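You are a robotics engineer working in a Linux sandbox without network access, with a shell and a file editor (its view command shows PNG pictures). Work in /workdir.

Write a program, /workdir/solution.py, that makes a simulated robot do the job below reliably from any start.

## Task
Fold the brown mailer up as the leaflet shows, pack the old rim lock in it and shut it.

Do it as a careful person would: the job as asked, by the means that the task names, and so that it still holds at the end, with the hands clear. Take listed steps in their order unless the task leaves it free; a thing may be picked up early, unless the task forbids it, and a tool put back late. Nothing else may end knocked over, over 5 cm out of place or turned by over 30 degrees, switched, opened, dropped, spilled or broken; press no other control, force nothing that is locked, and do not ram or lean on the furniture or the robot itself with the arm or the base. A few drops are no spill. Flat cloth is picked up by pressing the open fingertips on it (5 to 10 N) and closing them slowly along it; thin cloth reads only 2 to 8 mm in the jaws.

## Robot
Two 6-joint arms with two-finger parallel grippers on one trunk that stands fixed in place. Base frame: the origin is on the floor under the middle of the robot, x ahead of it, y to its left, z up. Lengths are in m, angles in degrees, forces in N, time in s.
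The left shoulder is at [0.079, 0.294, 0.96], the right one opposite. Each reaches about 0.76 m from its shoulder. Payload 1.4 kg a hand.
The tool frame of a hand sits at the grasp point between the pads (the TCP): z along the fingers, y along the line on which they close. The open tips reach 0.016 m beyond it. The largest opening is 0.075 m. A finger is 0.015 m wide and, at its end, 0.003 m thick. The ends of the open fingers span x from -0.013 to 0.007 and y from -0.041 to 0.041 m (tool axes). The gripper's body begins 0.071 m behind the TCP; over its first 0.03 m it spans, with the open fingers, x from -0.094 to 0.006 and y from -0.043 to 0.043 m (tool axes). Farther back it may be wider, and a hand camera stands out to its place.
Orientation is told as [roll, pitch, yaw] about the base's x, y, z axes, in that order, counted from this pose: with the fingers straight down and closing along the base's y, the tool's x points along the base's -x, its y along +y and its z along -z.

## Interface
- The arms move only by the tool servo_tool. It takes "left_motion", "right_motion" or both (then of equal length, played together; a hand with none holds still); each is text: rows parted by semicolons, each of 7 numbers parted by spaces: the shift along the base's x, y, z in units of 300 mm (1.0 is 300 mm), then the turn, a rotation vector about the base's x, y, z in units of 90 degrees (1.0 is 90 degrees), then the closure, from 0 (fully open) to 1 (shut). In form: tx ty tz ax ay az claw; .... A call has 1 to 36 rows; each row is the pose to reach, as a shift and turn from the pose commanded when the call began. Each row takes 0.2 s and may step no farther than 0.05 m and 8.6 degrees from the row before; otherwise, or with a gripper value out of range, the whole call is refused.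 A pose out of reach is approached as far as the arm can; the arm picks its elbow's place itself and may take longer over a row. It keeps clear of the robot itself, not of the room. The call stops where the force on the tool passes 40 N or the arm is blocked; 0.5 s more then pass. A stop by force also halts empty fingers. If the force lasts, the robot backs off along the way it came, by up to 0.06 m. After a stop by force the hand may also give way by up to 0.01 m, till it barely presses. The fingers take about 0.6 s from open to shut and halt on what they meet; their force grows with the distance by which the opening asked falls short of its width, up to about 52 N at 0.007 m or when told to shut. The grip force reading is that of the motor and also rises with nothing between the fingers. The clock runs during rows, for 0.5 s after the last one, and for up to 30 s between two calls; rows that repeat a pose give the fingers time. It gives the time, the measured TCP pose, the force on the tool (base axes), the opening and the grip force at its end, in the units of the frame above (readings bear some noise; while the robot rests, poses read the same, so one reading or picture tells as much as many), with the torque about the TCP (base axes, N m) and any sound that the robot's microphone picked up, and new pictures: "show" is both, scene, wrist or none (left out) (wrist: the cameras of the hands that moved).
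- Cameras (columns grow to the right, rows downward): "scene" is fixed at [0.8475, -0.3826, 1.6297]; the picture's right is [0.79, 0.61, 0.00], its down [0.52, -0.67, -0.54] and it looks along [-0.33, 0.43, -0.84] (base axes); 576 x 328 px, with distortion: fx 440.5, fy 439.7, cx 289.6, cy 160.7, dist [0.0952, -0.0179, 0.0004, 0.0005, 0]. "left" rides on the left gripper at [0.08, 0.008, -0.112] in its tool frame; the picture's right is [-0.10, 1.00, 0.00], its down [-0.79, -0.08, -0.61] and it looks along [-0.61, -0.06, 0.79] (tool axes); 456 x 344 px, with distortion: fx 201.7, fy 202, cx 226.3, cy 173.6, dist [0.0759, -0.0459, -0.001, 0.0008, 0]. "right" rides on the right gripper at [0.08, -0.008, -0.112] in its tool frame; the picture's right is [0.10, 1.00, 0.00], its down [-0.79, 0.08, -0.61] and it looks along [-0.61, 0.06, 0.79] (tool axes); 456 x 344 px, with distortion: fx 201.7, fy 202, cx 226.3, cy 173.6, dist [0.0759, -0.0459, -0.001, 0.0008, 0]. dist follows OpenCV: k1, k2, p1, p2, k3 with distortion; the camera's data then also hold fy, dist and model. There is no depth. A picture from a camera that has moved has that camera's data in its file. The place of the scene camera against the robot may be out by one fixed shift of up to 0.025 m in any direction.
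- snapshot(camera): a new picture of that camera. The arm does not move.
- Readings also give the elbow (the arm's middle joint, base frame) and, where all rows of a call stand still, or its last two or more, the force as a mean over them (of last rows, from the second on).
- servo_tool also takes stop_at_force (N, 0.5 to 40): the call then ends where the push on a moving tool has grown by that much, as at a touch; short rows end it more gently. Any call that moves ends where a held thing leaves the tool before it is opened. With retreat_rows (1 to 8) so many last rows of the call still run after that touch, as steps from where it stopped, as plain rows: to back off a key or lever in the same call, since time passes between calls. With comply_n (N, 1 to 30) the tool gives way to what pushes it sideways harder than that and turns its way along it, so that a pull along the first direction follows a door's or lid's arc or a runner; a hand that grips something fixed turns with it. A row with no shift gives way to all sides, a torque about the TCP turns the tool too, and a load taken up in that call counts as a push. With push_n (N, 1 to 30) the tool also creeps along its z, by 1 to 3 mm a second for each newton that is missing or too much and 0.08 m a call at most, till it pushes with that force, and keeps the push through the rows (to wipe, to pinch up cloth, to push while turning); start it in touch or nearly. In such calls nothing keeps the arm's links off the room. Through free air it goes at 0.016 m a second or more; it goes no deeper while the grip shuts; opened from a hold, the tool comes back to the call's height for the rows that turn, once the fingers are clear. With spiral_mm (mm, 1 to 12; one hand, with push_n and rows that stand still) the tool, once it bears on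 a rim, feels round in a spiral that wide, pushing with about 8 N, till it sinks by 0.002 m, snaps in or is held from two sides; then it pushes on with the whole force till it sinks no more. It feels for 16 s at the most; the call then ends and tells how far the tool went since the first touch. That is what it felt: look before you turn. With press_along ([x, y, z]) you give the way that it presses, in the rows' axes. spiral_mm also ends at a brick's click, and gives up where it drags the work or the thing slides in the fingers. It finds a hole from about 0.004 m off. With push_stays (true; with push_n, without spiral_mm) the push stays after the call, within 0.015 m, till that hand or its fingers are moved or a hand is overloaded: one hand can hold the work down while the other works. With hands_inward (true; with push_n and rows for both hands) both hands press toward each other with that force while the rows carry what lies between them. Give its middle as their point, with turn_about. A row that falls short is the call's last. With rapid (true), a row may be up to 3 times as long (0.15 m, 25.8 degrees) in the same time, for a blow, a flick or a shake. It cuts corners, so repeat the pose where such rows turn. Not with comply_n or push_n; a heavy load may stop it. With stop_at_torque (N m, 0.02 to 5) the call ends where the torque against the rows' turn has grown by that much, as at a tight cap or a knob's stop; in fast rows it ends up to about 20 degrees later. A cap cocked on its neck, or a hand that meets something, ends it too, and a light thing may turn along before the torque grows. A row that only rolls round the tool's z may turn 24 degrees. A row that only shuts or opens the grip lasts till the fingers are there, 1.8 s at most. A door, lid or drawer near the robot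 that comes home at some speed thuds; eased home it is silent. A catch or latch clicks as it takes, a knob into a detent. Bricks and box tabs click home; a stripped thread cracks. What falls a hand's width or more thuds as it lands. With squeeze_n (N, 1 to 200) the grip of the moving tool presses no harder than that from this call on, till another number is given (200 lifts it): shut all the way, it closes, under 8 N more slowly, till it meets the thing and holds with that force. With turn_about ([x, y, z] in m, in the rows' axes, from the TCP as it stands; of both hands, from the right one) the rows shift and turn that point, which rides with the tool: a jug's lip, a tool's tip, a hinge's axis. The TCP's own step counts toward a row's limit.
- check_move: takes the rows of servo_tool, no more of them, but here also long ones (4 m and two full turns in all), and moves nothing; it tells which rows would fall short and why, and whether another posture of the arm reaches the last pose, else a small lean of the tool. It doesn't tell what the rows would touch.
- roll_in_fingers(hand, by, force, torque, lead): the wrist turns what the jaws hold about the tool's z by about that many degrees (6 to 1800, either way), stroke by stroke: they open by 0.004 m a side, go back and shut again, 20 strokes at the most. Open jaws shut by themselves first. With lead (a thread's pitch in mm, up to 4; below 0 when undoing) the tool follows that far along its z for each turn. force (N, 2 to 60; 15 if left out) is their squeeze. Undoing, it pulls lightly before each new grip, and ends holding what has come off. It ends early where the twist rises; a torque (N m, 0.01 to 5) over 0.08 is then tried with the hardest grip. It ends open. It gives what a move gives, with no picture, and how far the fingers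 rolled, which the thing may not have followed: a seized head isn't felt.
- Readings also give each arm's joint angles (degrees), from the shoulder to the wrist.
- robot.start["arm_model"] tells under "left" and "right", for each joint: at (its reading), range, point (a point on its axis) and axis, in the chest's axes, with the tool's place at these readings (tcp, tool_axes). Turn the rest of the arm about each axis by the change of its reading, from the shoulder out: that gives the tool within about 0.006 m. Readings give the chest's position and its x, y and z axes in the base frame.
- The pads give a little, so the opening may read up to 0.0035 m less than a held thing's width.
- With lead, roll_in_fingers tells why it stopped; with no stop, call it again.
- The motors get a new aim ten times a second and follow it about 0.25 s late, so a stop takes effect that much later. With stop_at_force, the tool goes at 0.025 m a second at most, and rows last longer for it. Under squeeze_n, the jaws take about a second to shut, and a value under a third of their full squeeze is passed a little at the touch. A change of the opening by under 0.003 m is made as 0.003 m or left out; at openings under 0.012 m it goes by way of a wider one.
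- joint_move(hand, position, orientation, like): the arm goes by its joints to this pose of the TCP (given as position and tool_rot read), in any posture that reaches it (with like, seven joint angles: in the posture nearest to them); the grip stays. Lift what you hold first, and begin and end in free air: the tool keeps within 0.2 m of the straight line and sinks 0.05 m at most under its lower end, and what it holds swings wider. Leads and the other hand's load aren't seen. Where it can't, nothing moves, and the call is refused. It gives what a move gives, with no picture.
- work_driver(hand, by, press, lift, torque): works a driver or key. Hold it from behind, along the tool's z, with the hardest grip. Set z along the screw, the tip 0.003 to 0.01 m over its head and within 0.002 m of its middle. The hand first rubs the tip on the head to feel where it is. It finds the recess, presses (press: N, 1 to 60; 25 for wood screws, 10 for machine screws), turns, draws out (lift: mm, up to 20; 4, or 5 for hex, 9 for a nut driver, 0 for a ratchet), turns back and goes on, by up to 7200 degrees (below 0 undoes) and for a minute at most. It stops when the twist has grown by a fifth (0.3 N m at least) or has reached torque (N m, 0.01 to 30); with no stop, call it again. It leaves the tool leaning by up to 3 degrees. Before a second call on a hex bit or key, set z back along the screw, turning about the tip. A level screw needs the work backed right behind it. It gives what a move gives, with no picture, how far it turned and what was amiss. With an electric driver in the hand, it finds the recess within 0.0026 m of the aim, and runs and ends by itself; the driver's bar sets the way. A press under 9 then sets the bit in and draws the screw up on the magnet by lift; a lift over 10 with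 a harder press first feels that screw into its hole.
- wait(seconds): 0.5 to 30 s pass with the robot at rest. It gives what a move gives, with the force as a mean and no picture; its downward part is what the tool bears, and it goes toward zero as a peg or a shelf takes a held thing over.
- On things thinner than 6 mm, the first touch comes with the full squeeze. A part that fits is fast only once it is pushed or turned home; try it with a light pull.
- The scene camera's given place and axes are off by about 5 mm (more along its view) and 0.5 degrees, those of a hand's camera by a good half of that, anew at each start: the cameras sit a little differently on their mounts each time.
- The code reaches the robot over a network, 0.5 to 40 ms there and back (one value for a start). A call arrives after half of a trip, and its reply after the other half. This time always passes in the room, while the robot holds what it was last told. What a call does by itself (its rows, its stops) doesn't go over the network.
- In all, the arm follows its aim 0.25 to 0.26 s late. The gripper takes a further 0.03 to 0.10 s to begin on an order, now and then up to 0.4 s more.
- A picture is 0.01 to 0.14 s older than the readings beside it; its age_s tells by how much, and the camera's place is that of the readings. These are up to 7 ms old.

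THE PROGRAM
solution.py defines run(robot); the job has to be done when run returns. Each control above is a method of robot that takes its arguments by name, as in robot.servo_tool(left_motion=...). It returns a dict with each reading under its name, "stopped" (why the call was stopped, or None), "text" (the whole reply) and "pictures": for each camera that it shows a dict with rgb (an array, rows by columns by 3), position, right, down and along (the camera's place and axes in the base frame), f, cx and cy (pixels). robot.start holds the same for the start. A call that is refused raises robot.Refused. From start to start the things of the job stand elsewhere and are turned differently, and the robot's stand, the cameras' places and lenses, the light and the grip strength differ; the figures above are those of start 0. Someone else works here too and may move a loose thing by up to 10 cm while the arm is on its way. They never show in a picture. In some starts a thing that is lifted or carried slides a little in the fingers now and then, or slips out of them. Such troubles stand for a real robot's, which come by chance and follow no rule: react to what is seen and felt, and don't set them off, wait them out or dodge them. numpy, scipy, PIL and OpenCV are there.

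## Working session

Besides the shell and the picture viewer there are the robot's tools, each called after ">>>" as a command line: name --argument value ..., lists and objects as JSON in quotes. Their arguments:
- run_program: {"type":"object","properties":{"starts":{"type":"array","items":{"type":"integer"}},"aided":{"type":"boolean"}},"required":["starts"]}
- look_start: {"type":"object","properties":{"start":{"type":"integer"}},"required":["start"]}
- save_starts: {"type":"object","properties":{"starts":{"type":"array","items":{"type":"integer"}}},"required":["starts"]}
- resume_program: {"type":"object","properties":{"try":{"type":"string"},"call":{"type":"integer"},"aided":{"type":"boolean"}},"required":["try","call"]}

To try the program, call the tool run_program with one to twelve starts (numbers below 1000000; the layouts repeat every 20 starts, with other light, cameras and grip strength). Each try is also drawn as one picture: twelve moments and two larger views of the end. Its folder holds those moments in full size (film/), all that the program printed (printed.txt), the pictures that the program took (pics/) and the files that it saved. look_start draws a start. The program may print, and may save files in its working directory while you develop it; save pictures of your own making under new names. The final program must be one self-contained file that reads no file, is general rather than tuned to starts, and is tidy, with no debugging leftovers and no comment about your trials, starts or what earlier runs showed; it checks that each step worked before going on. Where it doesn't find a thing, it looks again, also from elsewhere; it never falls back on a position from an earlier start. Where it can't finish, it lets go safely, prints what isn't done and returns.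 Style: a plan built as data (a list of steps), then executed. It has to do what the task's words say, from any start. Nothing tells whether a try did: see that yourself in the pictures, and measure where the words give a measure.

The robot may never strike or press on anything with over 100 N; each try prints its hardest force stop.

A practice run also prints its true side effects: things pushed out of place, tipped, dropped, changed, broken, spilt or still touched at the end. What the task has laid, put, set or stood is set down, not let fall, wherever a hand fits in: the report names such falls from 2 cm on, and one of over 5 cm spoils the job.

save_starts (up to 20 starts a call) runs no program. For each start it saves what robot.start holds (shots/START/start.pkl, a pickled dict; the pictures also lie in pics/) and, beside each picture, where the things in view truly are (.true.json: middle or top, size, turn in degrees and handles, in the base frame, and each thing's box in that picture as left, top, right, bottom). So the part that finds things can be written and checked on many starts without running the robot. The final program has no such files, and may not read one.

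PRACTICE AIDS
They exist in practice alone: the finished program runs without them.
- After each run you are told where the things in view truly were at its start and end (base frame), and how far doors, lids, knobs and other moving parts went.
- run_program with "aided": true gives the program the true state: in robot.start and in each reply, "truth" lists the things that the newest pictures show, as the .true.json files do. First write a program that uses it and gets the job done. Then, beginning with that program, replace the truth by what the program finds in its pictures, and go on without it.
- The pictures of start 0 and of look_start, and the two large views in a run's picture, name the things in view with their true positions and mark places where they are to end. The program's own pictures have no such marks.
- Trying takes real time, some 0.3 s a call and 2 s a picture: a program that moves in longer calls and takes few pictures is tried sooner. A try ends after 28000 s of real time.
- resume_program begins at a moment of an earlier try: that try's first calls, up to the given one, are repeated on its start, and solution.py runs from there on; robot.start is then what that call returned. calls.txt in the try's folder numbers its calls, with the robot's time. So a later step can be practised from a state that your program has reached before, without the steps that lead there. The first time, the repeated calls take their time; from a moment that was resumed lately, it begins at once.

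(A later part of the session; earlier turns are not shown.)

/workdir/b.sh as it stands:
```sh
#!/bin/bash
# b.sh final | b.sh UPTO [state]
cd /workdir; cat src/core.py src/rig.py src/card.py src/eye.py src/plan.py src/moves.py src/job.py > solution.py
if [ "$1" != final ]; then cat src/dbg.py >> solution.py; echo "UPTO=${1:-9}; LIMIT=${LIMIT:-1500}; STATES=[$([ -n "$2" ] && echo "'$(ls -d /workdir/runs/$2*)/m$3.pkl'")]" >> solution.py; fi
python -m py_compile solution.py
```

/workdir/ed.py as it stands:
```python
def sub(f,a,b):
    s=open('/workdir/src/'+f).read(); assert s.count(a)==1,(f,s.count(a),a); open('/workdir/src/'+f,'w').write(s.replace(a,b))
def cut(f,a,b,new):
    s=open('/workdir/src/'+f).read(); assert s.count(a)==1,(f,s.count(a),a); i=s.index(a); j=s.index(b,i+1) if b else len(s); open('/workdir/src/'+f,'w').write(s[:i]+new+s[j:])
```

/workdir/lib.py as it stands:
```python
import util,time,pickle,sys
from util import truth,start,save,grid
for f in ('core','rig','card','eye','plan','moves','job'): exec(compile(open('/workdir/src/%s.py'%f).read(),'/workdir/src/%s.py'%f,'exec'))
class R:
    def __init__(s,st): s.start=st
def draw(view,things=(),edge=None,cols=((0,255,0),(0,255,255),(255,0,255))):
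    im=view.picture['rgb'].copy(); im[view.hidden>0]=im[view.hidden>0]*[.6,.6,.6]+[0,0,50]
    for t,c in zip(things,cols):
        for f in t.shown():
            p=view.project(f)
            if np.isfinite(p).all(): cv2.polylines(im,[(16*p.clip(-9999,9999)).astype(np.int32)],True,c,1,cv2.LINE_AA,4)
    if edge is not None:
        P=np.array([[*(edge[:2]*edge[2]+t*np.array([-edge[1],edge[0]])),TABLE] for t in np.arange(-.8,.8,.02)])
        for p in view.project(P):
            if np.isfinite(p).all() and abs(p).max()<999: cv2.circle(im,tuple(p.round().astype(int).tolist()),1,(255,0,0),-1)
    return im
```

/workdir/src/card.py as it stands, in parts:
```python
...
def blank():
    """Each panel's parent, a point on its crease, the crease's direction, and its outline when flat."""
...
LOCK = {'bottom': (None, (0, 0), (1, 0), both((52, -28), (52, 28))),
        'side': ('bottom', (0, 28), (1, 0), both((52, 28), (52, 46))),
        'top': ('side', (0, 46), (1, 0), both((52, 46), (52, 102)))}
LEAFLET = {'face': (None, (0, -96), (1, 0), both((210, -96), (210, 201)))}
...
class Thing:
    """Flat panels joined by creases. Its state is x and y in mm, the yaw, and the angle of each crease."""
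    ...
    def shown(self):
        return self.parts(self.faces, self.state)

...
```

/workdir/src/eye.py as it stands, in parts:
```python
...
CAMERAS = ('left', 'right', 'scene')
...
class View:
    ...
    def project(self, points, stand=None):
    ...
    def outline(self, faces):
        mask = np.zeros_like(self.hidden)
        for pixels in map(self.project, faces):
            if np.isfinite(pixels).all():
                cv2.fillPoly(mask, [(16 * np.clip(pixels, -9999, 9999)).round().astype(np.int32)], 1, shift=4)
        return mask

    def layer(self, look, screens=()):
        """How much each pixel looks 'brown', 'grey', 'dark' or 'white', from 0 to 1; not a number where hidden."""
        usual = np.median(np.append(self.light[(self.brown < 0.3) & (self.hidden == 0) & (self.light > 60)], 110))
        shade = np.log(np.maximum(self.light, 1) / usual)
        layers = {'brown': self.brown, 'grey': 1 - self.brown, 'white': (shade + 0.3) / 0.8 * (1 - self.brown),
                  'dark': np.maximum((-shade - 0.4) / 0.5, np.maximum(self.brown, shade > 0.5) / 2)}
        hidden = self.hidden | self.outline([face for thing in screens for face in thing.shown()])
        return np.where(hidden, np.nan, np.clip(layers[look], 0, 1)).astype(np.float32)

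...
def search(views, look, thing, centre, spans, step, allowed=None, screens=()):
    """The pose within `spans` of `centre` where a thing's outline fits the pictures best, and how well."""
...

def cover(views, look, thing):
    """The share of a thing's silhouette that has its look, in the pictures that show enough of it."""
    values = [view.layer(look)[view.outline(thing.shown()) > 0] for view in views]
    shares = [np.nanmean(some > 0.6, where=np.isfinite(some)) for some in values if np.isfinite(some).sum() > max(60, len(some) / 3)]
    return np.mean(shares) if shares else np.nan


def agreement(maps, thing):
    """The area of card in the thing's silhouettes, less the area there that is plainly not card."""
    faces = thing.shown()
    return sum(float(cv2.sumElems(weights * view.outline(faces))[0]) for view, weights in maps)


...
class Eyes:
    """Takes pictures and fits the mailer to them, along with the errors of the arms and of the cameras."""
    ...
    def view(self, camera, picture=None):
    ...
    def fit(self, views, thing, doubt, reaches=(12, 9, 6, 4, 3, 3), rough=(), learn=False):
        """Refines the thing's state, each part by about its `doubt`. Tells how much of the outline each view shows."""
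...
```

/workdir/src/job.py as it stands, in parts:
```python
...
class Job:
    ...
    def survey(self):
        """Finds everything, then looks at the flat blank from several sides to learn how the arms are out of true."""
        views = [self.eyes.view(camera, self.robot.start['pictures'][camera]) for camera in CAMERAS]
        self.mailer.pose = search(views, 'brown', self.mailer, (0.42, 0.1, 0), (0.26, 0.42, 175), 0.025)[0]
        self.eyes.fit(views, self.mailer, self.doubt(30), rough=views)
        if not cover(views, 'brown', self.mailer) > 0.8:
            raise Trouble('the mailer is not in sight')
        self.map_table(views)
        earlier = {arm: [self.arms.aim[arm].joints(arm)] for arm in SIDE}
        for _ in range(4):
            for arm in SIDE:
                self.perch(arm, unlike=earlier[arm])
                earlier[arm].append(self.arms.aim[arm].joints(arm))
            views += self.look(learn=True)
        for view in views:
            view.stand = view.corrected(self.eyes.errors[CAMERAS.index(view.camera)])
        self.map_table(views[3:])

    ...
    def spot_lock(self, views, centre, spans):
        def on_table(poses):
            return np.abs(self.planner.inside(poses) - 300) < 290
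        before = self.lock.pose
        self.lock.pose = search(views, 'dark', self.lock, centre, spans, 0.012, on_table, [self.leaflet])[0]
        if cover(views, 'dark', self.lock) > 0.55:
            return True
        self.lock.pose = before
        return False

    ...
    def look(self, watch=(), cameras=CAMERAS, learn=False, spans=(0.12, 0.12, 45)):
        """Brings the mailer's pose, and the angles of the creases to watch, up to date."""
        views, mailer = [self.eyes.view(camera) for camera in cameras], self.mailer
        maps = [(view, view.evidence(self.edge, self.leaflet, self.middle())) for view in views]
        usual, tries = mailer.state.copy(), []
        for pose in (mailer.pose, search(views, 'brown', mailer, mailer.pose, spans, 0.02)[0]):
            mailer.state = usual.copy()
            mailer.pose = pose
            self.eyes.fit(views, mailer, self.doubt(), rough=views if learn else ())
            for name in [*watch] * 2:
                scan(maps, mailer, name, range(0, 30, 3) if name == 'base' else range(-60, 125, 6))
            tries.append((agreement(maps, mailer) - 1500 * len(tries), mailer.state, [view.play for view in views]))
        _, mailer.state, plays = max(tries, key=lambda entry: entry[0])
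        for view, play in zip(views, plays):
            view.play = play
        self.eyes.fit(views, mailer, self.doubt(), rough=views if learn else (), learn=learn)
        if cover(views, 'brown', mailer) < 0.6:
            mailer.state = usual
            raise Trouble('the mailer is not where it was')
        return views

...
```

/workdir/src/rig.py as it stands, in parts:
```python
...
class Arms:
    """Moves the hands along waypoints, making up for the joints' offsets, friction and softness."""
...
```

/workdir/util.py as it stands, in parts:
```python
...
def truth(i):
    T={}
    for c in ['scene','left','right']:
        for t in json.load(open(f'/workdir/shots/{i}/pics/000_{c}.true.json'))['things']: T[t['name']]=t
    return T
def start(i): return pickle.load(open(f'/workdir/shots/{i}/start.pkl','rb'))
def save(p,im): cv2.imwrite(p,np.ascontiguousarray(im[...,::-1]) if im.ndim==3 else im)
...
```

```bash
cd /workdir; cat > u2.py <<'E'
from lib import *
LAY=pickle.load(open('layouts.pkl','rb'))
for i in range(20):
    st=start(i); T=truth(i); arms=Arms(R(st)); eyes=Eyes(arms); V=[eyes.view(c,st['pictures'][c]) for c in CAMERAS]
    m=Thing(blank()); t=T['brown mailer']; m.pose=(*t['centre'][:2],t['yaw']); eyes.fit(V,m,np.r_[5,5,2,np.full(17,.01)],rough=V,learn=True)
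    e,lp=LAY[i]; lf=Thing(LEAFLET,face=63); lf.pose=lp; ins=lambda P:np.abs(P[:,:2]@e[:2]-e[2]-.3)<.29
    lk=Thing(LOCK,side=90,top=90); lk.pose,s=search(V,'dark',lk,(.5,.05,0),(.33,.55,85),.012,ins,[lf]); c=cover(V,'dark',lk); p=lk.pose
    per=[np.nanmean(v.layer('dark')[v.outline(lk.shown())>0]) if v.outline(lk.shown()).sum()>60 else np.nan for v in V]
    lk.pose,s2=search(V,'dark',lk,(.5,.05,0),(.33,.55,85),.012,lambda P:ins(P)&(np.linalg.norm(P[:,:2]-p[:2],axis=1)>.12),[lf]); c2=cover(V,'dark',lk)
    print(i,'true' if 'old rim lock' in T and math.dist(p[:2],T['old rim lock']['centre'][:2])<.025 else 'WRONG','score %.2f cov %.2f'%(s,c),np.round(per,2),'| false %.2f %.2f'%(s2,c2),flush=True)
E
python u2.py 2>/dev/null; ./b.sh 9
```

```text
0 true score 0.21 cov 0.79 [ nan  nan 0.84] | false 0.09 0.81
1 true score 0.27 cov 0.50 [0.46 0.66 0.75] | false 0.18 0.48
2 true score 0.24 cov 0.77 [0.61 0.   0.8 ] | false 0.27 0.00
3 true score 0.20 cov 0.64 [ nan 0.67 0.66] | false 0.24 0.93
4 true score 0.20 cov 0.60 [0.29 0.75 0.84] | false 0.10 0.33
5 true score 0.21 cov 0.50 [0.37 0.61 0.74] | false 0.09 0.29
6 true score 0.24 cov 0.70 [0.27  nan 0.76] | false 0.14 0.14
7 true score 0.29 cov 0.59 [0.29 0.84 0.78] | false 0.11 0.33
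8 true score 0.20 cov 0.62 [0.67 0.65 0.75] | false 0.09 0.28
9 true score 0.23 cov 0.51 [0.35  nan 0.79] | false 0.12 0.40
10 true score 0.26 cov 0.63 [0.55 0.76 0.79] | false 0.11 0.82
11 true score 0.16 cov 0.78 [ nan 0.7  0.91] | false 0.13 0.43
12 true score 0.21 cov 0.70 [0.65 0.37 0.83] | false 0.19 0.47
13 true score 0.24 cov 0.46 [0.3  0.78 0.72] | false 0.09 0.00
14 true score 0.27 cov 0.70 [ nan 0.53 0.75] | false 0.12 0.00
15 true score 0.21 cov 0.56 [0.4   nan 0.83] | false 0.07 0.43
16 true score 0.20 cov 0.66 [0.47 0.62 0.76] | false 0.10 0.31
17 true score 0.14 cov 0.46 [0.28 0.75 0.33] | false 0.12 0.47
18 WRONG score 0.17 cov 0.60 [0.49 0.81 0.36] | false 0.15 0.09
19 true score 0.29 cov 0.72 [0.48  nan 0.76] | false 0.15 0.03
```

```bash
cd /workdir; cat > u3.py <<'E'
from lib import *
ims=[]
for i in (1,3,5,9,13,17,18,7):
    st=start(i); T=truth(i); arms=Arms(R(st)); eyes=Eyes(arms); V=[eyes.view(c,st['pictures'][c]) for c in CAMERAS]
    if 'old rim lock' not in T: continue
    row=[]
    for v in V[1:]:
        p=v.project(np.array(T['old rim lock']['centre'])); p=np.nan_to_num(p).clip(-500,900)
        c=lambda im:cv2.resize(cv2.getRectSubPix(im,(110,80),tuple(map(float,p))),None,fx=2,fy=2,interpolation=cv2.INTER_CUBIC)
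        row+=[c(v.picture['rgb']),c(np.dstack([np.nan_to_num(v.layer('dark'),nan=.2)*255]*3).astype(np.uint8))]
    ims.append(np.hstack(row))
save('v/a.png',np.hstack([np.vstack(ims[:4]),np.vstack(ims[4:8])]))
E
python u3.py
```

```text
(no output)
```

View /workdir/v/a.png

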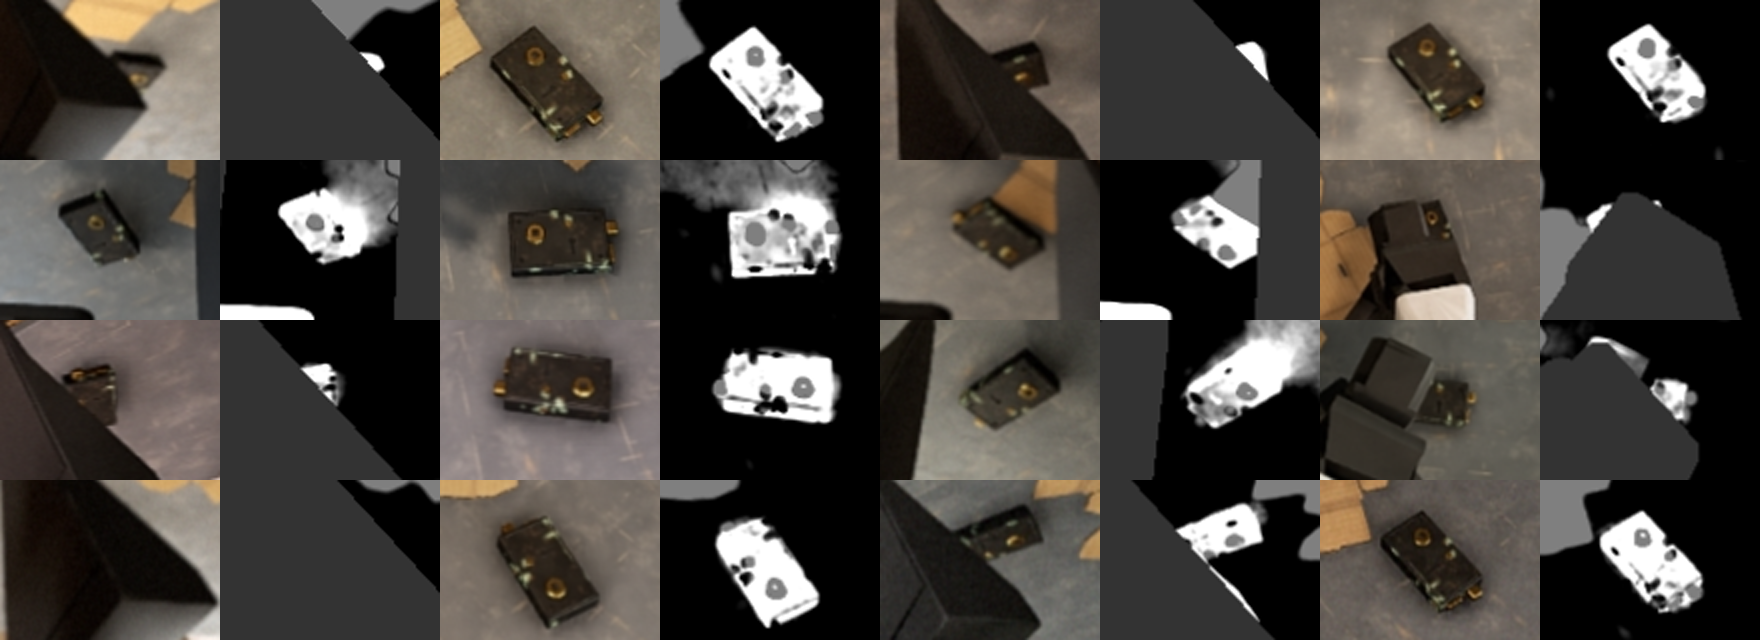

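```bash
cd /workdir; python - <<'E'
from ed import *
cut('eye.py','def cover(','def agreement','''def prominence(views, look, thing):
    """How much more of a thing's silhouette than of its surroundings has its look, where enough of it shows."""
    shares = []
    for view in views:
        layer, inside = view.layer(look), view.outline(thing.shown())
        near, far = (cv2.dilate(inside, np.ones((size, size), np.uint8)) for size in (5, 17))
        inner, outer = (layer[(mask > 0) & np.isfinite(layer)] > 0.6 for mask in (inside, far - near))
        if min(len(inner), 3 * len(outer)) > max(60, inside.sum() / 3):
            shares.append(inner.mean() - outer.mean())
    return np.mean(shares) if shares else np.nan


''')
sub('eye.py',"""                  'dark': np.maximum((-shade - 0.4) / 0.5, np.maximum(self.brown, shade > 0.5) / 2)}
""","""                  'dark': np.maximum((-solid - 0.4) / 0.5, np.maximum(self.brown, shade > 0.5) / 2)}
""")
sub('eye.py',"""        shade = np.log(np.maximum(self.light, 1) / usual)
""","""        shade = np.log(np.maximum(self.light, 1) / usual)
        solid = cv2.morphologyEx(shade, cv2.MORPH_OPEN, cv2.getStructuringElement(cv2.MORPH_ELLIPSE, (9, 9)))
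""")
sub('job.py',"if not cover(views, 'brown', self.mailer) > 0.8:","if not prominence(views, 'brown', self.mailer) > 0.5:")
sub('job.py',"if cover(views, 'dark', self.lock) > 0.55:","if prominence(views, 'dark', self.lock) > 0.35:")
sub('job.py',"if cover(views, 'brown', mailer) < 0.6:","if prominence(views, 'brown', mailer) < 0.45:")
E
sed -i 's/cover(/prominence(/g' u2.py src/dbg.py; sed -i 's/c2),flush/c2),"mailer %.2f"%prominence(V,"brown",m),flush/' u2.py; python u2.py 2>/dev/null; ./b.sh 9
```

```text
0 true score 0.25 cov 0.85 [ nan  nan 0.91] | false 0.10 0.83 mailer 0.94
1 true score 0.30 cov 0.51 [0.48 0.66 0.85] | false 0.18 0.43 mailer 0.99
2 true score 0.27 cov 0.88 [0.62  nan 0.89] | false 0.27 0.00 mailer 0.99
3 true score 0.23 cov 0.62 [ nan 0.77 0.78] | false 0.24 0.81 mailer 0.98
4 true score 0.21 cov 0.66 [0.32 0.82 0.92] | false 0.10 0.27 mailer 0.97
5 true score 0.24 cov 0.58 [0.36 0.83 0.87] | false 0.08 0.24 mailer 0.96
6 true score 0.26 cov 0.81 [0.28  nan 0.85] | false 0.14 0.10 mailer 0.93
7 true score 0.34 cov 0.68 [0.33 0.92 0.9 ] | false 0.10 0.27 mailer 1.00
8 true score 0.23 cov 0.69 [0.67 0.89 0.91] | false 0.09 0.05 mailer 0.78
9 true score 0.26 cov 0.52 [0.4   nan 0.86] | false 0.12 0.31 mailer 0.99
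10 true score 0.28 cov 0.69 [0.58 0.82 0.85] | false 0.10 0.70 mailer 0.97
11 true score 0.16 cov 0.79 [ nan 0.77 0.96] | false 0.13 0.40 mailer 0.96
12 true score 0.21 cov 0.76 [0.72 0.36 0.87] | false 0.19 0.17 mailer 0.68
13 true score 0.27 cov 0.55 [0.31 0.78 0.84] | false 0.09 0.00 mailer 0.99
14 true score 0.29 cov 0.81 [ nan 0.53 0.83] | false 0.12 0.00 mailer 0.98
15 true score 0.23 cov 0.61 [0.41  nan 0.95] | false 0.11 0.43 mailer 0.97
16 true score 0.23 cov 0.71 [0.53 0.67 0.83] | false 0.09 0.28 mailer 0.86
17 true score 0.16 cov 0.50 [0.28 0.82 0.47] | false 0.12 0.39 mailer 0.83
18 true score 0.22 cov 0.50 [0.37 0.85 0.83] | false 0.21 0.73 mailer 0.89
19 true score 0.31 cov 0.83 [0.48  nan 0.85] | false 0.15 0.02 mailer 0.98
```

>>> run_program --starts '[3,9]' --aided true

```text
start 3: the program ran to its end; ended at 751 s after 422 calls; force stops 0; side effects: none; picture: runs/063_start3/film.png
truly, at the start (base frame, m): brown mailer middle [0.392, -0.008, 0.741], turned -16.0 degrees; old rim lock middle [0.588, -0.172, 0.75], turned 35.0 degrees; brown mailer inside top [0.393, -0.004, 0.743], turned -16.0 degrees; brown mailer front wall middle [0.373, -0.078, 0.741], turned to 0.0 degrees (shut 90.0, open 0.0); brown mailer left back ear middle [0.31, 0.09, 0.741], turned to 0.0 degrees (shut 90.0, open 0.0); brown mailer left inner wall middle [0.232, 0.037, 0.741], turned to 0.0 degrees (shut 90.0, open 0.0); brown mailer left wall top middle [0.258, 0.03, 0.741], turned to -0.0 degrees (shut 90.0, open 0.0); brown mailer left outer wall middle [0.284, 0.023, 0.741], turned to -0.0 degrees (shut 90.0, open 0.0); brown mailer left front ear middle [0.271, -0.048, 0.741], turned to -0.0 degrees (shut 90.0, open 0.0);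 brown mailer right front ear middle [0.475, -0.106, 0.741], turned to -0.0 degrees (shut 90.0, open 0.0); brown mailer left lid wing middle [0.341, 0.159, 0.741], turned to 0.0 degrees (shut 90.0, open 0.0); brown mailer back wall middle [0.412, 0.063, 0.741], turned to -0.0 degrees (shut 90.0, open 0.0); brown mailer lid middle [0.432, 0.132, 0.741], turned to -0.0 degrees (shut 90.0, open 0.0); brown mailer right outer wall middle [0.501, -0.038, 0.741], turned to -0.0 degrees (shut 90.0, open 0.0); brown mailer right wall top middle [0.527, -0.045, 0.741], turned to 0.0 degrees (shut 90.0, open 0.0); brown mailer tuck flap middle [0.45, 0.198, 0.741], turned to -0.0 degrees (shut 90.0, open 0.0)
truly, at the end (base frame, m): brown mailer middle [0.483, -0.153, 0.741], turned -97.0 degrees; old rim lock middle [0.597, -0.176, 0.75], turned 45.0 degrees; brown mailer inside top [0.487, -0.153, 0.743], turned -97.0 degrees; brown mailer right lid wing middle [0.54, -0.254, 0.835], turned to -1.3 degrees (shut 90.0, open 0.0); brown mailer right wall top middle [0.473, -0.238, 0.79], turned to 89.6 degrees (shut 90.0, open 0.0); brown mailer tuck flap middle [0.574, -0.164, 0.898], turned to 1.2 degrees (shut 90.0, open 0.0); brown mailer right outer wall middle [0.473, -0.241, 0.766], turned to 89.4 degrees (shut 90.0, open 0.0); brown mailer lid middle [0.55, -0.161, 0.834], turned to -20.7 degrees (shut 90.0, open 0.0); brown mailer front wall middle [0.433, -0.147, 0.765], turned to 89.3 degrees (shut 90.0, open 0.0); brown mailer back wall middle [0.532, -0.159, 0.766], turned to 89.4 degrees (shut 90.0, open 0.0); brown mailer left wall top middle [0.493, -0.068, 0.79], turned to 86.5 degrees (shut 90.0, open 0.0); brown mailer left lid wing middle [0.561, -0.067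, 0.835], turned to 0.0 degrees (shut 90.0, open 0.0); brown mailer left inner wall middle [0.492, -0.072, 0.767], turned to 92.7 degrees (shut 90.0, open 0.0)
truly, parts that move: brown mailer front wall turns from 90 (shut) to 0 (open) degrees: 0 at the start, 0 to 117 on the way, 89.3 at the end; brown mailer left back ear turns from 90 (shut) to 0 (open) degrees: 0 at the start, -72.2 to 149 on the way, 89.4 at the end; brown mailer left inner wall turns from 90 (shut) to 0 (open) degrees: 0 at the start, 0 to 112 on the way, 92.7 at the end; brown mailer left wall top turns from 90 (shut) to 0 (open) degrees: -0 at the start, -0 to 86.5 on the way, 86.5 at the end; brown mailer left outer wall turns from 90 (shut) to 0 (open) degrees: -0 at the start, -0 to 90.5 on the way, 89.4 at the end; brown mailer left front ear turns from 90 (shut) to 0 (open) degrees: -0 at the start, -0 to 148.4 on the way, 89.4 at the end; brown mailer right front ear turns from 90 (shut) to 0 (open) degrees: -0 at the start, -1.5 to 154.5 on the way, 89.4 at the end; brown mailer left lid wing turns from 90 (shut) to 0 (open) degrees: 0 at the start, 0 to 0 on the way, 0 at the end
fold the left back ear in: the fingers missed the card
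fold the right back ear in: the fingers missed the card
fold the right back ear in: the fingers missed the card
pack the lock: the fingers missed the card
pack the lock: the lock has moved
pack the lock: a pose was out of reach
pack the lock: a pose was out of reach

start 9: the program ran to its end; ended at 581 s after 338 calls; force stops 0; side effects: none; picture: runs/063_start9/film.png
truly, at the start (base frame, m): brown mailer middle [0.371, 0.319, 0.741], turned 46.0 degrees; old rim lock middle [0.599, 0.306, 0.75], turned 164.0 degrees; brown mailer inside top [0.368, 0.322, 0.743], turned 46.0 degrees; brown mailer left back ear middle [0.245, 0.294, 0.741], turned to 0.0 degrees (shut 90.0, open 0.0); brown mailer left outer wall middle [0.292, 0.239, 0.741], turned to -0.0 degrees (shut 90.0, open 0.0); brown mailer left lid wing middle [0.2, 0.354, 0.741], turned to 0.0 degrees (shut 90.0, open 0.0); brown mailer left wall top middle [0.273, 0.219, 0.741], turned to -0.0 degrees (shut 90.0, open 0.0); brown mailer back wall middle [0.318, 0.37, 0.741], turned to -0.0 degrees (shut 90.0, open 0.0); brown mailer left inner wall middle [0.254, 0.2, 0.741], turned to 0.0 degrees (shut 90.0, open 0.0); brown mailer lid middle [0.267, 0.421, 0.741], turned to -0.0 degrees (shut 90.0, open 0.0); brown mailer left front ear middle [0.348, 0.193, 0.741], turned to -0.0 degrees (shut 90.0, open 0.0); brown mailer tuck flap middle [0.218, 0.468, 0.741], turned to -0.0 degrees (shut 90.0, open 0.0); brown mailer front wall middle [0.423, 0.268, 0.741], turned to 0.0 degrees (shut 90.0, open 0.0); brown mailer right back ear middle [0.393, 0.445, 0.741], turned to 0.0 degrees (shut 90.0, open 0.0); brown mailer right lid wing middle [0.332, 0.489, 0.741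], turned to 0.0 degrees (shut 90.0, open 0.0); brown mailer right outer wall middle [0.449, 0.399, 0.741], turned to -0.0 degrees (shut 90.0, open 0.0)
truly, at the end (base frame, m): brown mailer middle [0.465, 0.217, 0.742], turned -75.0 degrees; old rim lock middle [0.603, 0.307, 0.75], turned 163.0 degrees; brown mailer inside top [0.469, 0.218, 0.743], turned -75.0 degrees; brown mailer left lid wing middle [0.512, 0.326, 0.834], turned to 0.1 degrees (shut 90.0, open 0.0); brown mailer tuck flap middle [0.563, 0.242, 0.896], turned to -1.3 degrees (shut 90.0, open 0.0); brown mailer lid middle [0.536, 0.235, 0.833], turned to -18.7 degrees (shut 90.0, open 0.0); brown mailer left front ear middle [0.38, 0.304, 0.761], turned to 0.0 degrees (shut 90.0, open 0.0); brown mailer left back ear middle [0.501, 0.332, 0.763], turned to -36.7 degrees (shut 90.0, open 0.0); brown mailer left outer wall middle [0.437, 0.326, 0.742], turned to 0.0 degrees (shut 90.0, open 0.0); brown mailer left wall top middle [0.43, 0.352, 0.741], turned to -0.0 degrees (shut 90.0, open 0.0); brown mailer front wall middle [0.407, 0.201, 0.762], turned to 61.6 degrees (shut 90.0, open 0.0); brown mailer right lid wing middle [0.56, 0.145, 0.834], turned to 0.1 degrees (shut 90.0, open 0.0); brown mailer left inner wall middle [0.423, 0.378, 0.741], turned to 0.0 degrees (shut 90.0, open 0.0); brown mailer back wall middle [0.515, 0.23, 0.766], turned to 85.0 degrees (shut 90.0, open 0.0); brown mailer right front ear middle [0.447, 0.12, 0.771], turned to 77.7 degrees (shut 90.0, open 0.0); brown mailer right back ear middle [0.518, 0.139, 0.766], turned to 79.1 degrees (shut 90.0, open 0.0)
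truly, parts that move: brown mailer left back ear turns from 90 (shut) to 0 (open) degrees: 0 at the start, -71.5 to 0.1 on the way, -36.7 at the end; brown mailer left outer wall turns from 90 (shut) to 0 (open) degrees: -0 at the start, -0 to 1.8 on the way, 0 at the end; brown mailer left lid wing turns from 90 (shut) to 0 (open) degrees: 0 at the start, 0 to 0.1 on the way, 0.1 at the end; brown mailer left wall top turns from 90 (shut) to 0 (open) degrees: -0 at the start, -0 to -0 on the way, -0 at the end; brown mailer back wall turns from 90 (shut) to 0 (open) degrees: -0 at the start, -0 to 158.5 on the way, 85 at the end; brown mailer left inner wall turns from 90 (shut) to 0 (open) degrees: 0 at the start, 0 to 0 on the way, 0 at the end; brown mailer lid turns from 90 (shut) to 0 (open) degrees: -0 at the start, -38.2 to 0.4 on the way, -18.7 at the end; brown mailer left front ear turns from 90 (shut) to 0 (open) degrees: -0 at the start, -0 to -0 on the way, 0 at the end
fold the left back ear in: the fingers missed the card
fold the left back ear in: the fingers missed the card
fold the left back ear in: the fingers missed the card
fold the left back ear in: the fingers missed the card
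fold the left back ear in: the fingers missed the card
fold the left back ear in: the fingers missed the card
fold the left back ear in: the fingers missed the card
```

```bash
cd /workdir; for d in runs/063* runs/064*; do echo == $d; cut -c1-170 $d/out.txt; done
```

```text
== runs/063_start3
   lock 0 True cov0.62 (4 -5 2)
   lock 20 True cov0.60 (-1 0 2)
survey t56 [0.709 0.705 0.123] [  0.63   0.32 -42.45] 
 [[0.1, 0.4, -0.2, 1.1, 1.0, -1.7, 3.6, -1.9, 0.7, 0.0, -0.0, -0.1], [0.6, 0.2, -0.0, 0.1, 1.2, -2.7, -0.4, 1.1, 0.1, -0.2, 0.1, 0.1], [0.0, 0.0, 0.0, 0.0, 0.0, 0.0, -2.7
MARK 20 t56 stage 1
 carried left+right 10 to(366 -132 -45) miss(10 39 11)
 > break the back crease: right m7 opt 23/3
MARK 67 t140 stage 2
 carried left 2 to(325 -91 -34) miss(15 -2 -2)
 > raise the front wall: right m17 opt 3/3
MARK 112 t218 stage 3
 > raise the back wall: left m25 opt 1/2
MARK 135 t272 stage 4
 carried right 12 to(438 -143 -95) miss(2 -1 -1)
 > fold the left front ear in: left m25 opt 0/4
   look 179 err(1 0 0) cov0.80 tu 10/1
MARK 179 t350 stage 4
 > fold the left back ear in: left m25 opt 3/4
   look 183 err(0 0 0) cov0.87 tu 11/1 rw 7/-1
TROUBLE 185 the fingers missed the card
MARK 191 t373 stage 4
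   look 194 err(0 0 0) cov0.82 tu 11/1
 > fold the left back ear in: left m25 opt 3/4
   look 198 err(0 -1 0) cov0.89 tu 13/1 rw 9/-1
MARK 221 t417 stage 4
 > fold the right back ear in: right m25 opt 3/1
TROUBLE 227 the fingers missed the card
MARK 231 t438 stage 4
 > fold the right back ear in: right m25 opt 3/1
TROUBLE 240 the fingers missed the card
MARK 244 t458 stage 4
 > fold the right front ear in: right m25 opt 0/1
MARK 275 t501 stage 4
 > fold the right back ear in: right m25 opt 3/1
MARK 303 t544 stage 5
 > roll the left side wall over: left m25 opt 0/13
    324 heard: click
MARK 333 t597 stage 5
 > roll the right side wall over: right m25 opt 0/10
    351 heard: click
MARK 363 t647 stage 6
   lock 366 False cov0.06 (-10 4 -8)
   lock 366 True cov0.56 (-177 4 50)
   look 371 err(0 2 2) cov0.74 lfe 78/89
TROUBLE 373 the fingers missed the card
MARK 377 t693 stage 6
   lock 383 False cov-0.01 (-177 4 50)
   lock 383 True cov0.61 (-346 571 -4)
   lock 385 False cov0.00 (-346 571 -4)
TROUBLE 385 the lock has moved
    387 left hand out of reach, approached as far as the arm can: row 5 (row 5: joint 4 at its end (1 is at the shoulder); short by 0.005 
    388 left hand out of reach, approached as far as the arm can: row 1 (row 1: joint 4 at its end (1 is at the shoulder); short by 0.019 
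MARK 391 t715 stage 6
   lock 397 True cov0.49 (-445 433 44)
   lock 399 True cov0.60 (-450 436 47)
    400 left hand out of reach, approached as far as the arm can: row 2 (row 2: the arm would meet the robot's body; short by 0.009 m and 
    401 left hand out of reach, approached as far as the arm can: row 1 (row 1: the arm would meet the robot's body; short by 0.019 m and 
TROUBLE 401 a pose was out of reach
    403 left hand out of reach, approached as far as the arm can: row 4 (row 4: joint 4 at its end (1 is at the shoulder); short by 0.013 
    404 left hand out of reach, approached as far as the arm can: row 1 (row 1: joint 4 at its end (1 is at the shoulder); short by 0.028 
    405 left hand out of reach, approached as far as the arm can: row 1 (row 1: joint 4 at its end (1 is at the shoulder); short by 0.042 
MARK 406 t730 stage 6
   lock 412 True cov0.57 (-448 434 44)
   lock 415 True cov0.70 (-453 436 47)
    416 left hand out of reach, approached as far as the arm can: row 2 (row 2: the arm would meet the robot's body; short by 0.008 m and 
    417 left hand out of reach, approached as far as the arm can: row 1 (row 1: the arm would meet the robot's body; short by 0.018 m and 
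TROUBLE 417 a pose was out of reach
    419 left hand out of reach, approached as far as the arm can: row 4 (row 4: joint 4 at its end (1 is at the shoulder); short by 0.013 
    420 left hand out of reach, approached as far as the arm can: row 1 (row 1: joint 4 at its end (1 is at the shoulder); short by 0.028 
    421 left hand out of reach, approached as far as the arm can: row 1 (row 1: joint 4 at its end (1 is at the shoulder); short by 0.042 
END t751 real968 ['pack the lock', 'fold the left wing in']
== runs/063_start9
   lock 0 True cov0.51 (15 -5 2)
   look 5 err(3 -16 -1) cov0.97 
   look 10 err(5 -12 -1) cov0.98 
   look 15 err(4 -9 0) cov0.99 
   look 20 err(5 -6 0) cov0.99 
   lock 20 True cov0.62 (12 -3 -1)
survey t52 [-0.001  1.     0.116] [ 0.25  0.65 -0.79] 
 [[0.4, 0.1, -0.4, -0.8, 0.6, -0.4, -0.5, -1.7, -3.3, -0.1, -0.0, -0.0], [0.4, 0.2, 0.4, -3.0, 0.7, 0.7, -1.4, 1.8, 2.1, -0.1, 0.0, 0.1], [0.0, 0.0, 0.0, 0.0, 0.0, 0.0, 1
MARK 20 t52 stage 1
   look 25 err(4 -5 0) cov1.00 
   look 39 err(5 -7 0) cov0.85 
 carried left 4 to(354 243 46) miss(-3 20 -4)
   look 43 err(5 -5 0) cov0.84 
   look 49 err(5 -4 0) cov0.92 
   look 68 err(7 -4 1) cov0.71 
 carried left+right 7 to(359 161 -3) miss(14 48 25)
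   look 72 err(7 -3 1) cov0.73 
   look 78 err(7 -3 1) cov0.69 
   look 96 err(7 -4 0) cov0.71 
 carried left+right 4 to(356 158 8) miss(4 11 6)
 > break the back crease: right m25 opt 20/3
   look 100 err(7 -4 0) cov0.72 
   look 106 err(7 -4 0) cov0.85 
   look 116 err(8 -3 0) cov0.72 
MARK 116 t200 stage 2
 > raise the front wall: right m25 opt 20/3
   look 120 err(7 -3 0) cov0.70 
   look 126 err(7 -2 0) cov0.85 
   look 143 err(7 -2 0) cov0.77 
MARK 143 t240 stage 3
 > raise the back wall: left m25 opt 6/0
   look 147 err(7 -2 0) cov0.88 
   look 153 err(6 -3 0) cov0.87 
   look 166 err(7 -3 0) cov0.65 
MARK 166 t294 stage 4
   look 170 err(6 -1 0) cov0.62 
TROUBLE 172 the fingers missed the card
MARK 176 t319 stage 4
   look 179 err(7 -3 0) cov0.72 
   look 183 err(7 -2 0) cov0.69 
   look 194 err(2 9 0) cov0.73 
 carried left 11 to(416 228 -91) miss(2 1 1)
 > fold the right front ear in: right m25 opt 0/0
   look 198 err(2 10 0) cov0.72 
TROUBLE 200 the fingers missed the card
MARK 204 t365 stage 4
   look 207 err(2 9 1) cov0.70 
 > fold the right front ear in: right m25 opt 0/0
   look 211 err(2 10 1) cov0.67 tu 7/-1
TROUBLE 213 the fingers missed the card
MARK 217 t386 stage 4
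   look 220 err(3 9 0) cov0.71 
 > fold the right front ear in: right m25 opt 0/0
   look 224 err(3 10 0) cov0.68 
   look 231 err(2 10 1) cov0.71 
   look 245 err(2 9 0) cov0.72 tu 19/-1 rfe 90/78 rw 10/0
MARK 245 t428 stage 4
 > fold the right back ear in: right m25 opt 3/0
   look 249 err(2 10 0) cov0.68 tu 20/-1 rfe 90/78 rw 12/0
   look 256 err(-1 9 1) cov0.74 rfe 90/78
   look 273 err(1 9 0) cov0.73 rfe 90/78 rbe 90/79
MARK 273 t472 stage 4
 > fold the left front ear in: left m25 opt 0/16
   look 278 err(0 9 1) cov0.75 rfe 90/78 rbe 90/79
TROUBLE 280 the fingers missed the card
MARK 284 t496 stage 4
   look 287 err(3 9 0) cov0.80 rfe 90/78
 > fold the left front ear in: left m12 opt 0/16
   look 291 err(0 9 0) cov0.79 rfe 90/78 rbe 90/79
TROUBLE 293 the fingers missed the card
MARK 297 t516 stage 4
   look 300 err(3 9 0) cov0.79 rfe 90/78
   look 304 err(4 8 0) cov0.79 rfe 90/78 rbe 90/79
   look 315 err(3 8 0) cov0.78 tu 7/-1 rfe 90/78 rbe 90/79
 carried left 4 to(435 205 -81) miss(4 6 1)
 > fold the left front ear in: left m25 opt 1/8
   look 319 err(2 9 0) cov0.87 tu 9/-1 rfe 90/78 rbe 90/79
TROUBLE 321 the fingers missed the card
MARK 325 t561 stage 4
   look 328 err(4 8 0) cov0.76 tu 7/-1 rfe 90/78
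 > fold the left front ear in: left m25 opt 1/8
   look 332 err(2 9 0) cov0.78 rfe 90/78 rbe 90/79 ro 10/-0
TROUBLE 334 the fingers missed the card
END t581 real686 ['fold the left back ear in', 'fold the left front ear in']
== runs/064*cut: 'runs/064*/out.txt': No such file or directory
```

```bash
cd /workdir; d=runs/063_start3; awk '/^MARK 20/,/^MARK 67/' $d/trace.txt | cut -c1-130 | head -28; echo; grep -h -B3 "missed the card" runs/063*/trace.txt | grep -v look | cut -c1-120 | head -40
```

```text
MARK 20 t56 stage 1
  21 t73 box(392 -8 -16) |r(57 -162 219) e(0 -1 -1) w75 
  22 t76 box(392 -8 -16) |l(-114 19 92) e(-1 0 -1) w0 
   look 25 err(-3 0 1) cov1.00 
  26 t80 box(392 -8 -16) |l(-116 18 14) e(-2 0 -1) w0 
  27 t81 box(392 -8 -16) |l(-117 19 3) e(-3 0 0) w0 
  28 t84 box(392 -8 -16) |r(108 21 93) e(-1 -1 0) w0 
   look 31 err(-3 0 1) covnan 
  32 t87 box(392 -8 -16) |r(108 22 16) e(-1 0 1) w0 
  33 t89 box(392 -8 -16) |r(107 21 4) e(-1 -1 1) w0 
  34 t94 box(375 -90 -34) |l(-103 17 3) e(-13 15 0) w0 |r(125 -41 3) e(-5 2 0) w0 
  35 t95 box(376 -91 -34) |l(-103 16 3) e(-12 14 0) w0 
  36 t95 box(376 -91 -34) |l(-101 13 3) e(-10 10 0) w0 
  37 t96 box(376 -93 -34) |l(-97 11 3) e(-4 7 0) w0 
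  38 t97 box(376 -93 -34) |l(-95 10 4) e(-3 6 1) w0 
  39 t98 box(376 -93 -34) |r(125 -40 3) e(-2 1 0) w0 
  40 t99 box(377 -93 -34) |l(-96 12 4) e(-1 3 1) w0 |r(123 -39 4) e(-1 1 1) w0 
  41 t100 box(376 -93 -34) |l(-92 5 15) e(0 1 0) w0 |r(128 -41 15) e(1 -1 0) w0 
  42 t101 box(376 -93 -34) |l(-93 5 91) e(0 1 -2) w0 |r(128 -41 93) e(1 0 0) w0 
  43 t104 box(376 -93 -34) |l(-34 77 215) e(0 0 -1) w75 
  44 t107 box(376 -93 -34) |r(38 -209 221) e(1 -1 1) w75 
   look 47 err(-1 -1 1) cov0.84 
 carried left+right 10 to(366 -132 -45) miss(10 39 11)
 > break the back crease: right m7 opt 23/3
  48 t113 box(376 -93 -34) |l(31 64 95) e(3 0 2) w0 
   look 51 err(-2 -1 1) cov0.87 
  52 t116 box(376 -93 -34) |l(25 64 13) e(-3 0 -2) w0 
  53 t118 box(376 -93 -34) |l(24 63 2) e(-4 0 -1) w0 

  184 t359 box(444 -144 -96) |r(25 -55 15) e(0 0 0) w68 
  185 t360 box(453 -145 -97) |r(27 -59 15) e(1 0 0) w12 fr=72
TROUBLE 185 the fingers missed the card
--
  226 t428 box(454 -144 -97) |l(-22 -59 16) e(1 -2 1) w68 
  227 t429 box(463 -145 -97) |l(-23 -62 16) e(0 -1 1) w14 fr=72
TROUBLE 227 the fingers missed the card
--
  239 t448 box(461 -145 -96) |l(-25 -56 15) e(-1 1 0) w68 
  240 t449 box(468 -145 -94) |l(-27 -57 15) e(-1 1 0) w8 fr=80
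TROUBLE 240 the fingers missed the card
--
  372 t682 box(483 -153 -97) |r(-44 -55 14) e(-1 -1 -1) w68 
  373 t684 box(483 -153 -97) |r(-43 -50 14) e(1 -1 -1) w11 
TROUBLE 373 the fingers missed the card
--
  171 t308 box(361 168 14) |l(30 -56 15) e(0 0 0) w68 
  172 t310 box(358 180 14) |l(30 -58 14) e(-1 6 -1) w8 fr=77 ba=90
TROUBLE 172 the fingers missed the card
--
  199 t355 box(418 229 -90) |l(-24 -46 12) e(-1 -1 -3) w68 
  200 t356 box(433 229 -91) |l(-22 -58 13) e(0 -3 -2) w19 fr=64
TROUBLE 200 the fingers missed the card
--
  212 t376 box(434 229 -91) |l(-24 -47 14) e(-1 -2 -1) w68 
  213 t377 box(450 229 -92) |l(-22 -55 15) e(0 1 0) w13 fr=71
TROUBLE 213 the fingers missed the card
--
  279 t486 box(481 227 -92) |r(44 -47 26) e(0 -2 -2) w68 
  280 t487 box(493 228 -89) |r(44 -55 28) e(1 -1 0) w19 
TROUBLE 280 the fingers missed the card
--
  292 t505 box(494 227 -87) |r(43 -46 27) e(-1 -1 -1) w68 
  293 t506 box(501 232 -82) |r(45 -53 25) e(0 -2 -3) w19 ba=81
TROUBLE 293 the fingers missed the card
--
  320 t551 box(439 211 -80) |r(27 -47 29) e(0 -2 1) w68 
  321 t552 box(453 214 -77) |r(26 -57 29) e(1 -1 1) w13 
TROUBLE 321 the fingers missed the card
--
```

```bash
cd /workdir; d=runs/063_start9; awk '/^MARK 20/,/^MARK 116/' $d/trace.txt | grep -v look | cut -c1-130 | head -42
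```

```text
MARK 20 t52 stage 1
  21 t64 box(371 319 46) |r(-180 -86 211) e(0 1 0) w75 
  22 t70 box(371 319 46) |l(5 -17 93) e(0 -1 0) w0 
  26 t74 box(371 319 46) |l(4 -15 15) e(0 -1 0) w0 
  27 t75 box(371 319 46) |l(3 -14 2) e(-1 1 -1) w0 
  28 t77 box(353 265 42) |l(-13 -21 3) e(0 6 0) w0 
  29 t78 box(352 264 42) |l(-14 -21 3) e(-2 6 0) w0 
  30 t79 box(351 263 42) |l(-16 -23 3) e(-5 4 0) w0 
  31 t80 box(351 263 42) |l(-16 -23 3) e(-5 4 0) w0 
  32 t80 box(351 263 42) |l(-16 -23 3) e(-5 4 0) w0 
  33 t82 box(351 263 42) |l(-16 -23 4) e(0 0 1) w0 
  34 t83 box(351 263 42) |l(-11 -27 17) e(0 0 2) w0 
  35 t84 box(351 263 42) |l(-11 -27 93) e(0 0 0) w0 
  36 t87 box(351 263 42) |l(-17 127 212) e(0 -1 1) w75 
 carried left 4 to(354 243 46) miss(-3 20 -4)
  40 t97 box(351 263 42) |l(4 163 90) e(-2 0 -3) w0 
  44 t100 box(351 263 42) |l(5 167 14) e(0 1 -1) w0 
  45 t101 box(351 263 42) |l(6 167 5) e(1 2 2) w0 
  46 t104 box(351 263 42) |r(4 -16 94) e(-1 -1 1) w0 
  50 t108 box(351 263 42) |r(4 -13 14) e(-1 0 -1) w0 
  51 t109 box(351 263 42) |r(3 -16 3) e(-2 -2 0) w0 
  52 t113 box(373 209 23) |l(34 122 4) e(-9 8 1) w0 |r(-34 -59 3) e(2 -12 0) w0 
  53 t114 box(373 209 23) |l(35 122 4) e(-9 8 1) w0 
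  54 t115 box(373 209 23) |l(35 120 4) e(-8 6 1) w0 
  55 t116 box(373 209 23) |l(36 119 4) e(-8 4 1) w0 
  56 t116 box(373 209 22) |l(34 119 4) e(-8 4 1) w0 
  57 t117 box(373 209 22) |r(-33 -60 2) e(2 -12 -1) w0 
  58 t118 box(373 209 22) |r(-34 -59 2) e(1 -11 -1) w0 
  59 t118 box(373 209 22) |r(-36 -57 2) e(0 -9 -1) w0 
  60 t119 box(373 209 22) |r(-35 -57 2) e(0 -9 -1) w0 
  61 t120 box(373 209 22) |l(33 121 6) e(-1 2 2) w0 |r(-33 -59 5) e(3 -2 2) w0 
  62 t122 box(373 209 22) |l(40 115 14) e(-2 0 -1) w0 |r(-35 -50 14) e(0 -1 -1) w0 
  63 t123 box(373 209 22) |l(40 114 92) e(-1 -1 -1) w0 |r(-34 -48 91) e(1 1 -2) w0 
  64 t126 box(373 209 22) |l(-17 123 200) e(-1 0 0) w75 
  65 t129 box(373 209 22) |r(-136 -100 175) e(1 -1 0) w75 
 carried left+right 7 to(359 161 -3) miss(14 48 25)
  69 t139 box(373 209 22) |l(5 165 92) e(0 -1 -1) w0 
  73 t143 box(373 209 22) |l(3 166 13) e(-2 0 -2) w0 
  74 t144 box(373 209 22) |l(4 165 4) e(0 -2 1) w0 
  75 t147 box(373 209 22) |r(6 -14 93) e(-1 -1 0) w0 
  79 t150 box(373 209 22) |r(7 -14 14) e(0 -1 -1) w0 
  80 t152 box(373 209 22) |r(5 -15 2) e(-1 -2 -1) w0 
```

```bash
cd /workdir; d=runs/063_start3; python - <<E
import cv2,numpy as np
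ims=[cv2.imread('$d/looks/%04dL.jpg'%n) for n in (366,383,397)]
W=max(i.shape[1] for i in ims); cv2.imwrite('v/a.png',np.vstack([cv2.copyMakeBorder(i,0,0,0,W-i.shape[1],0) for i in ims]))
E
```

```text
(no output)
```

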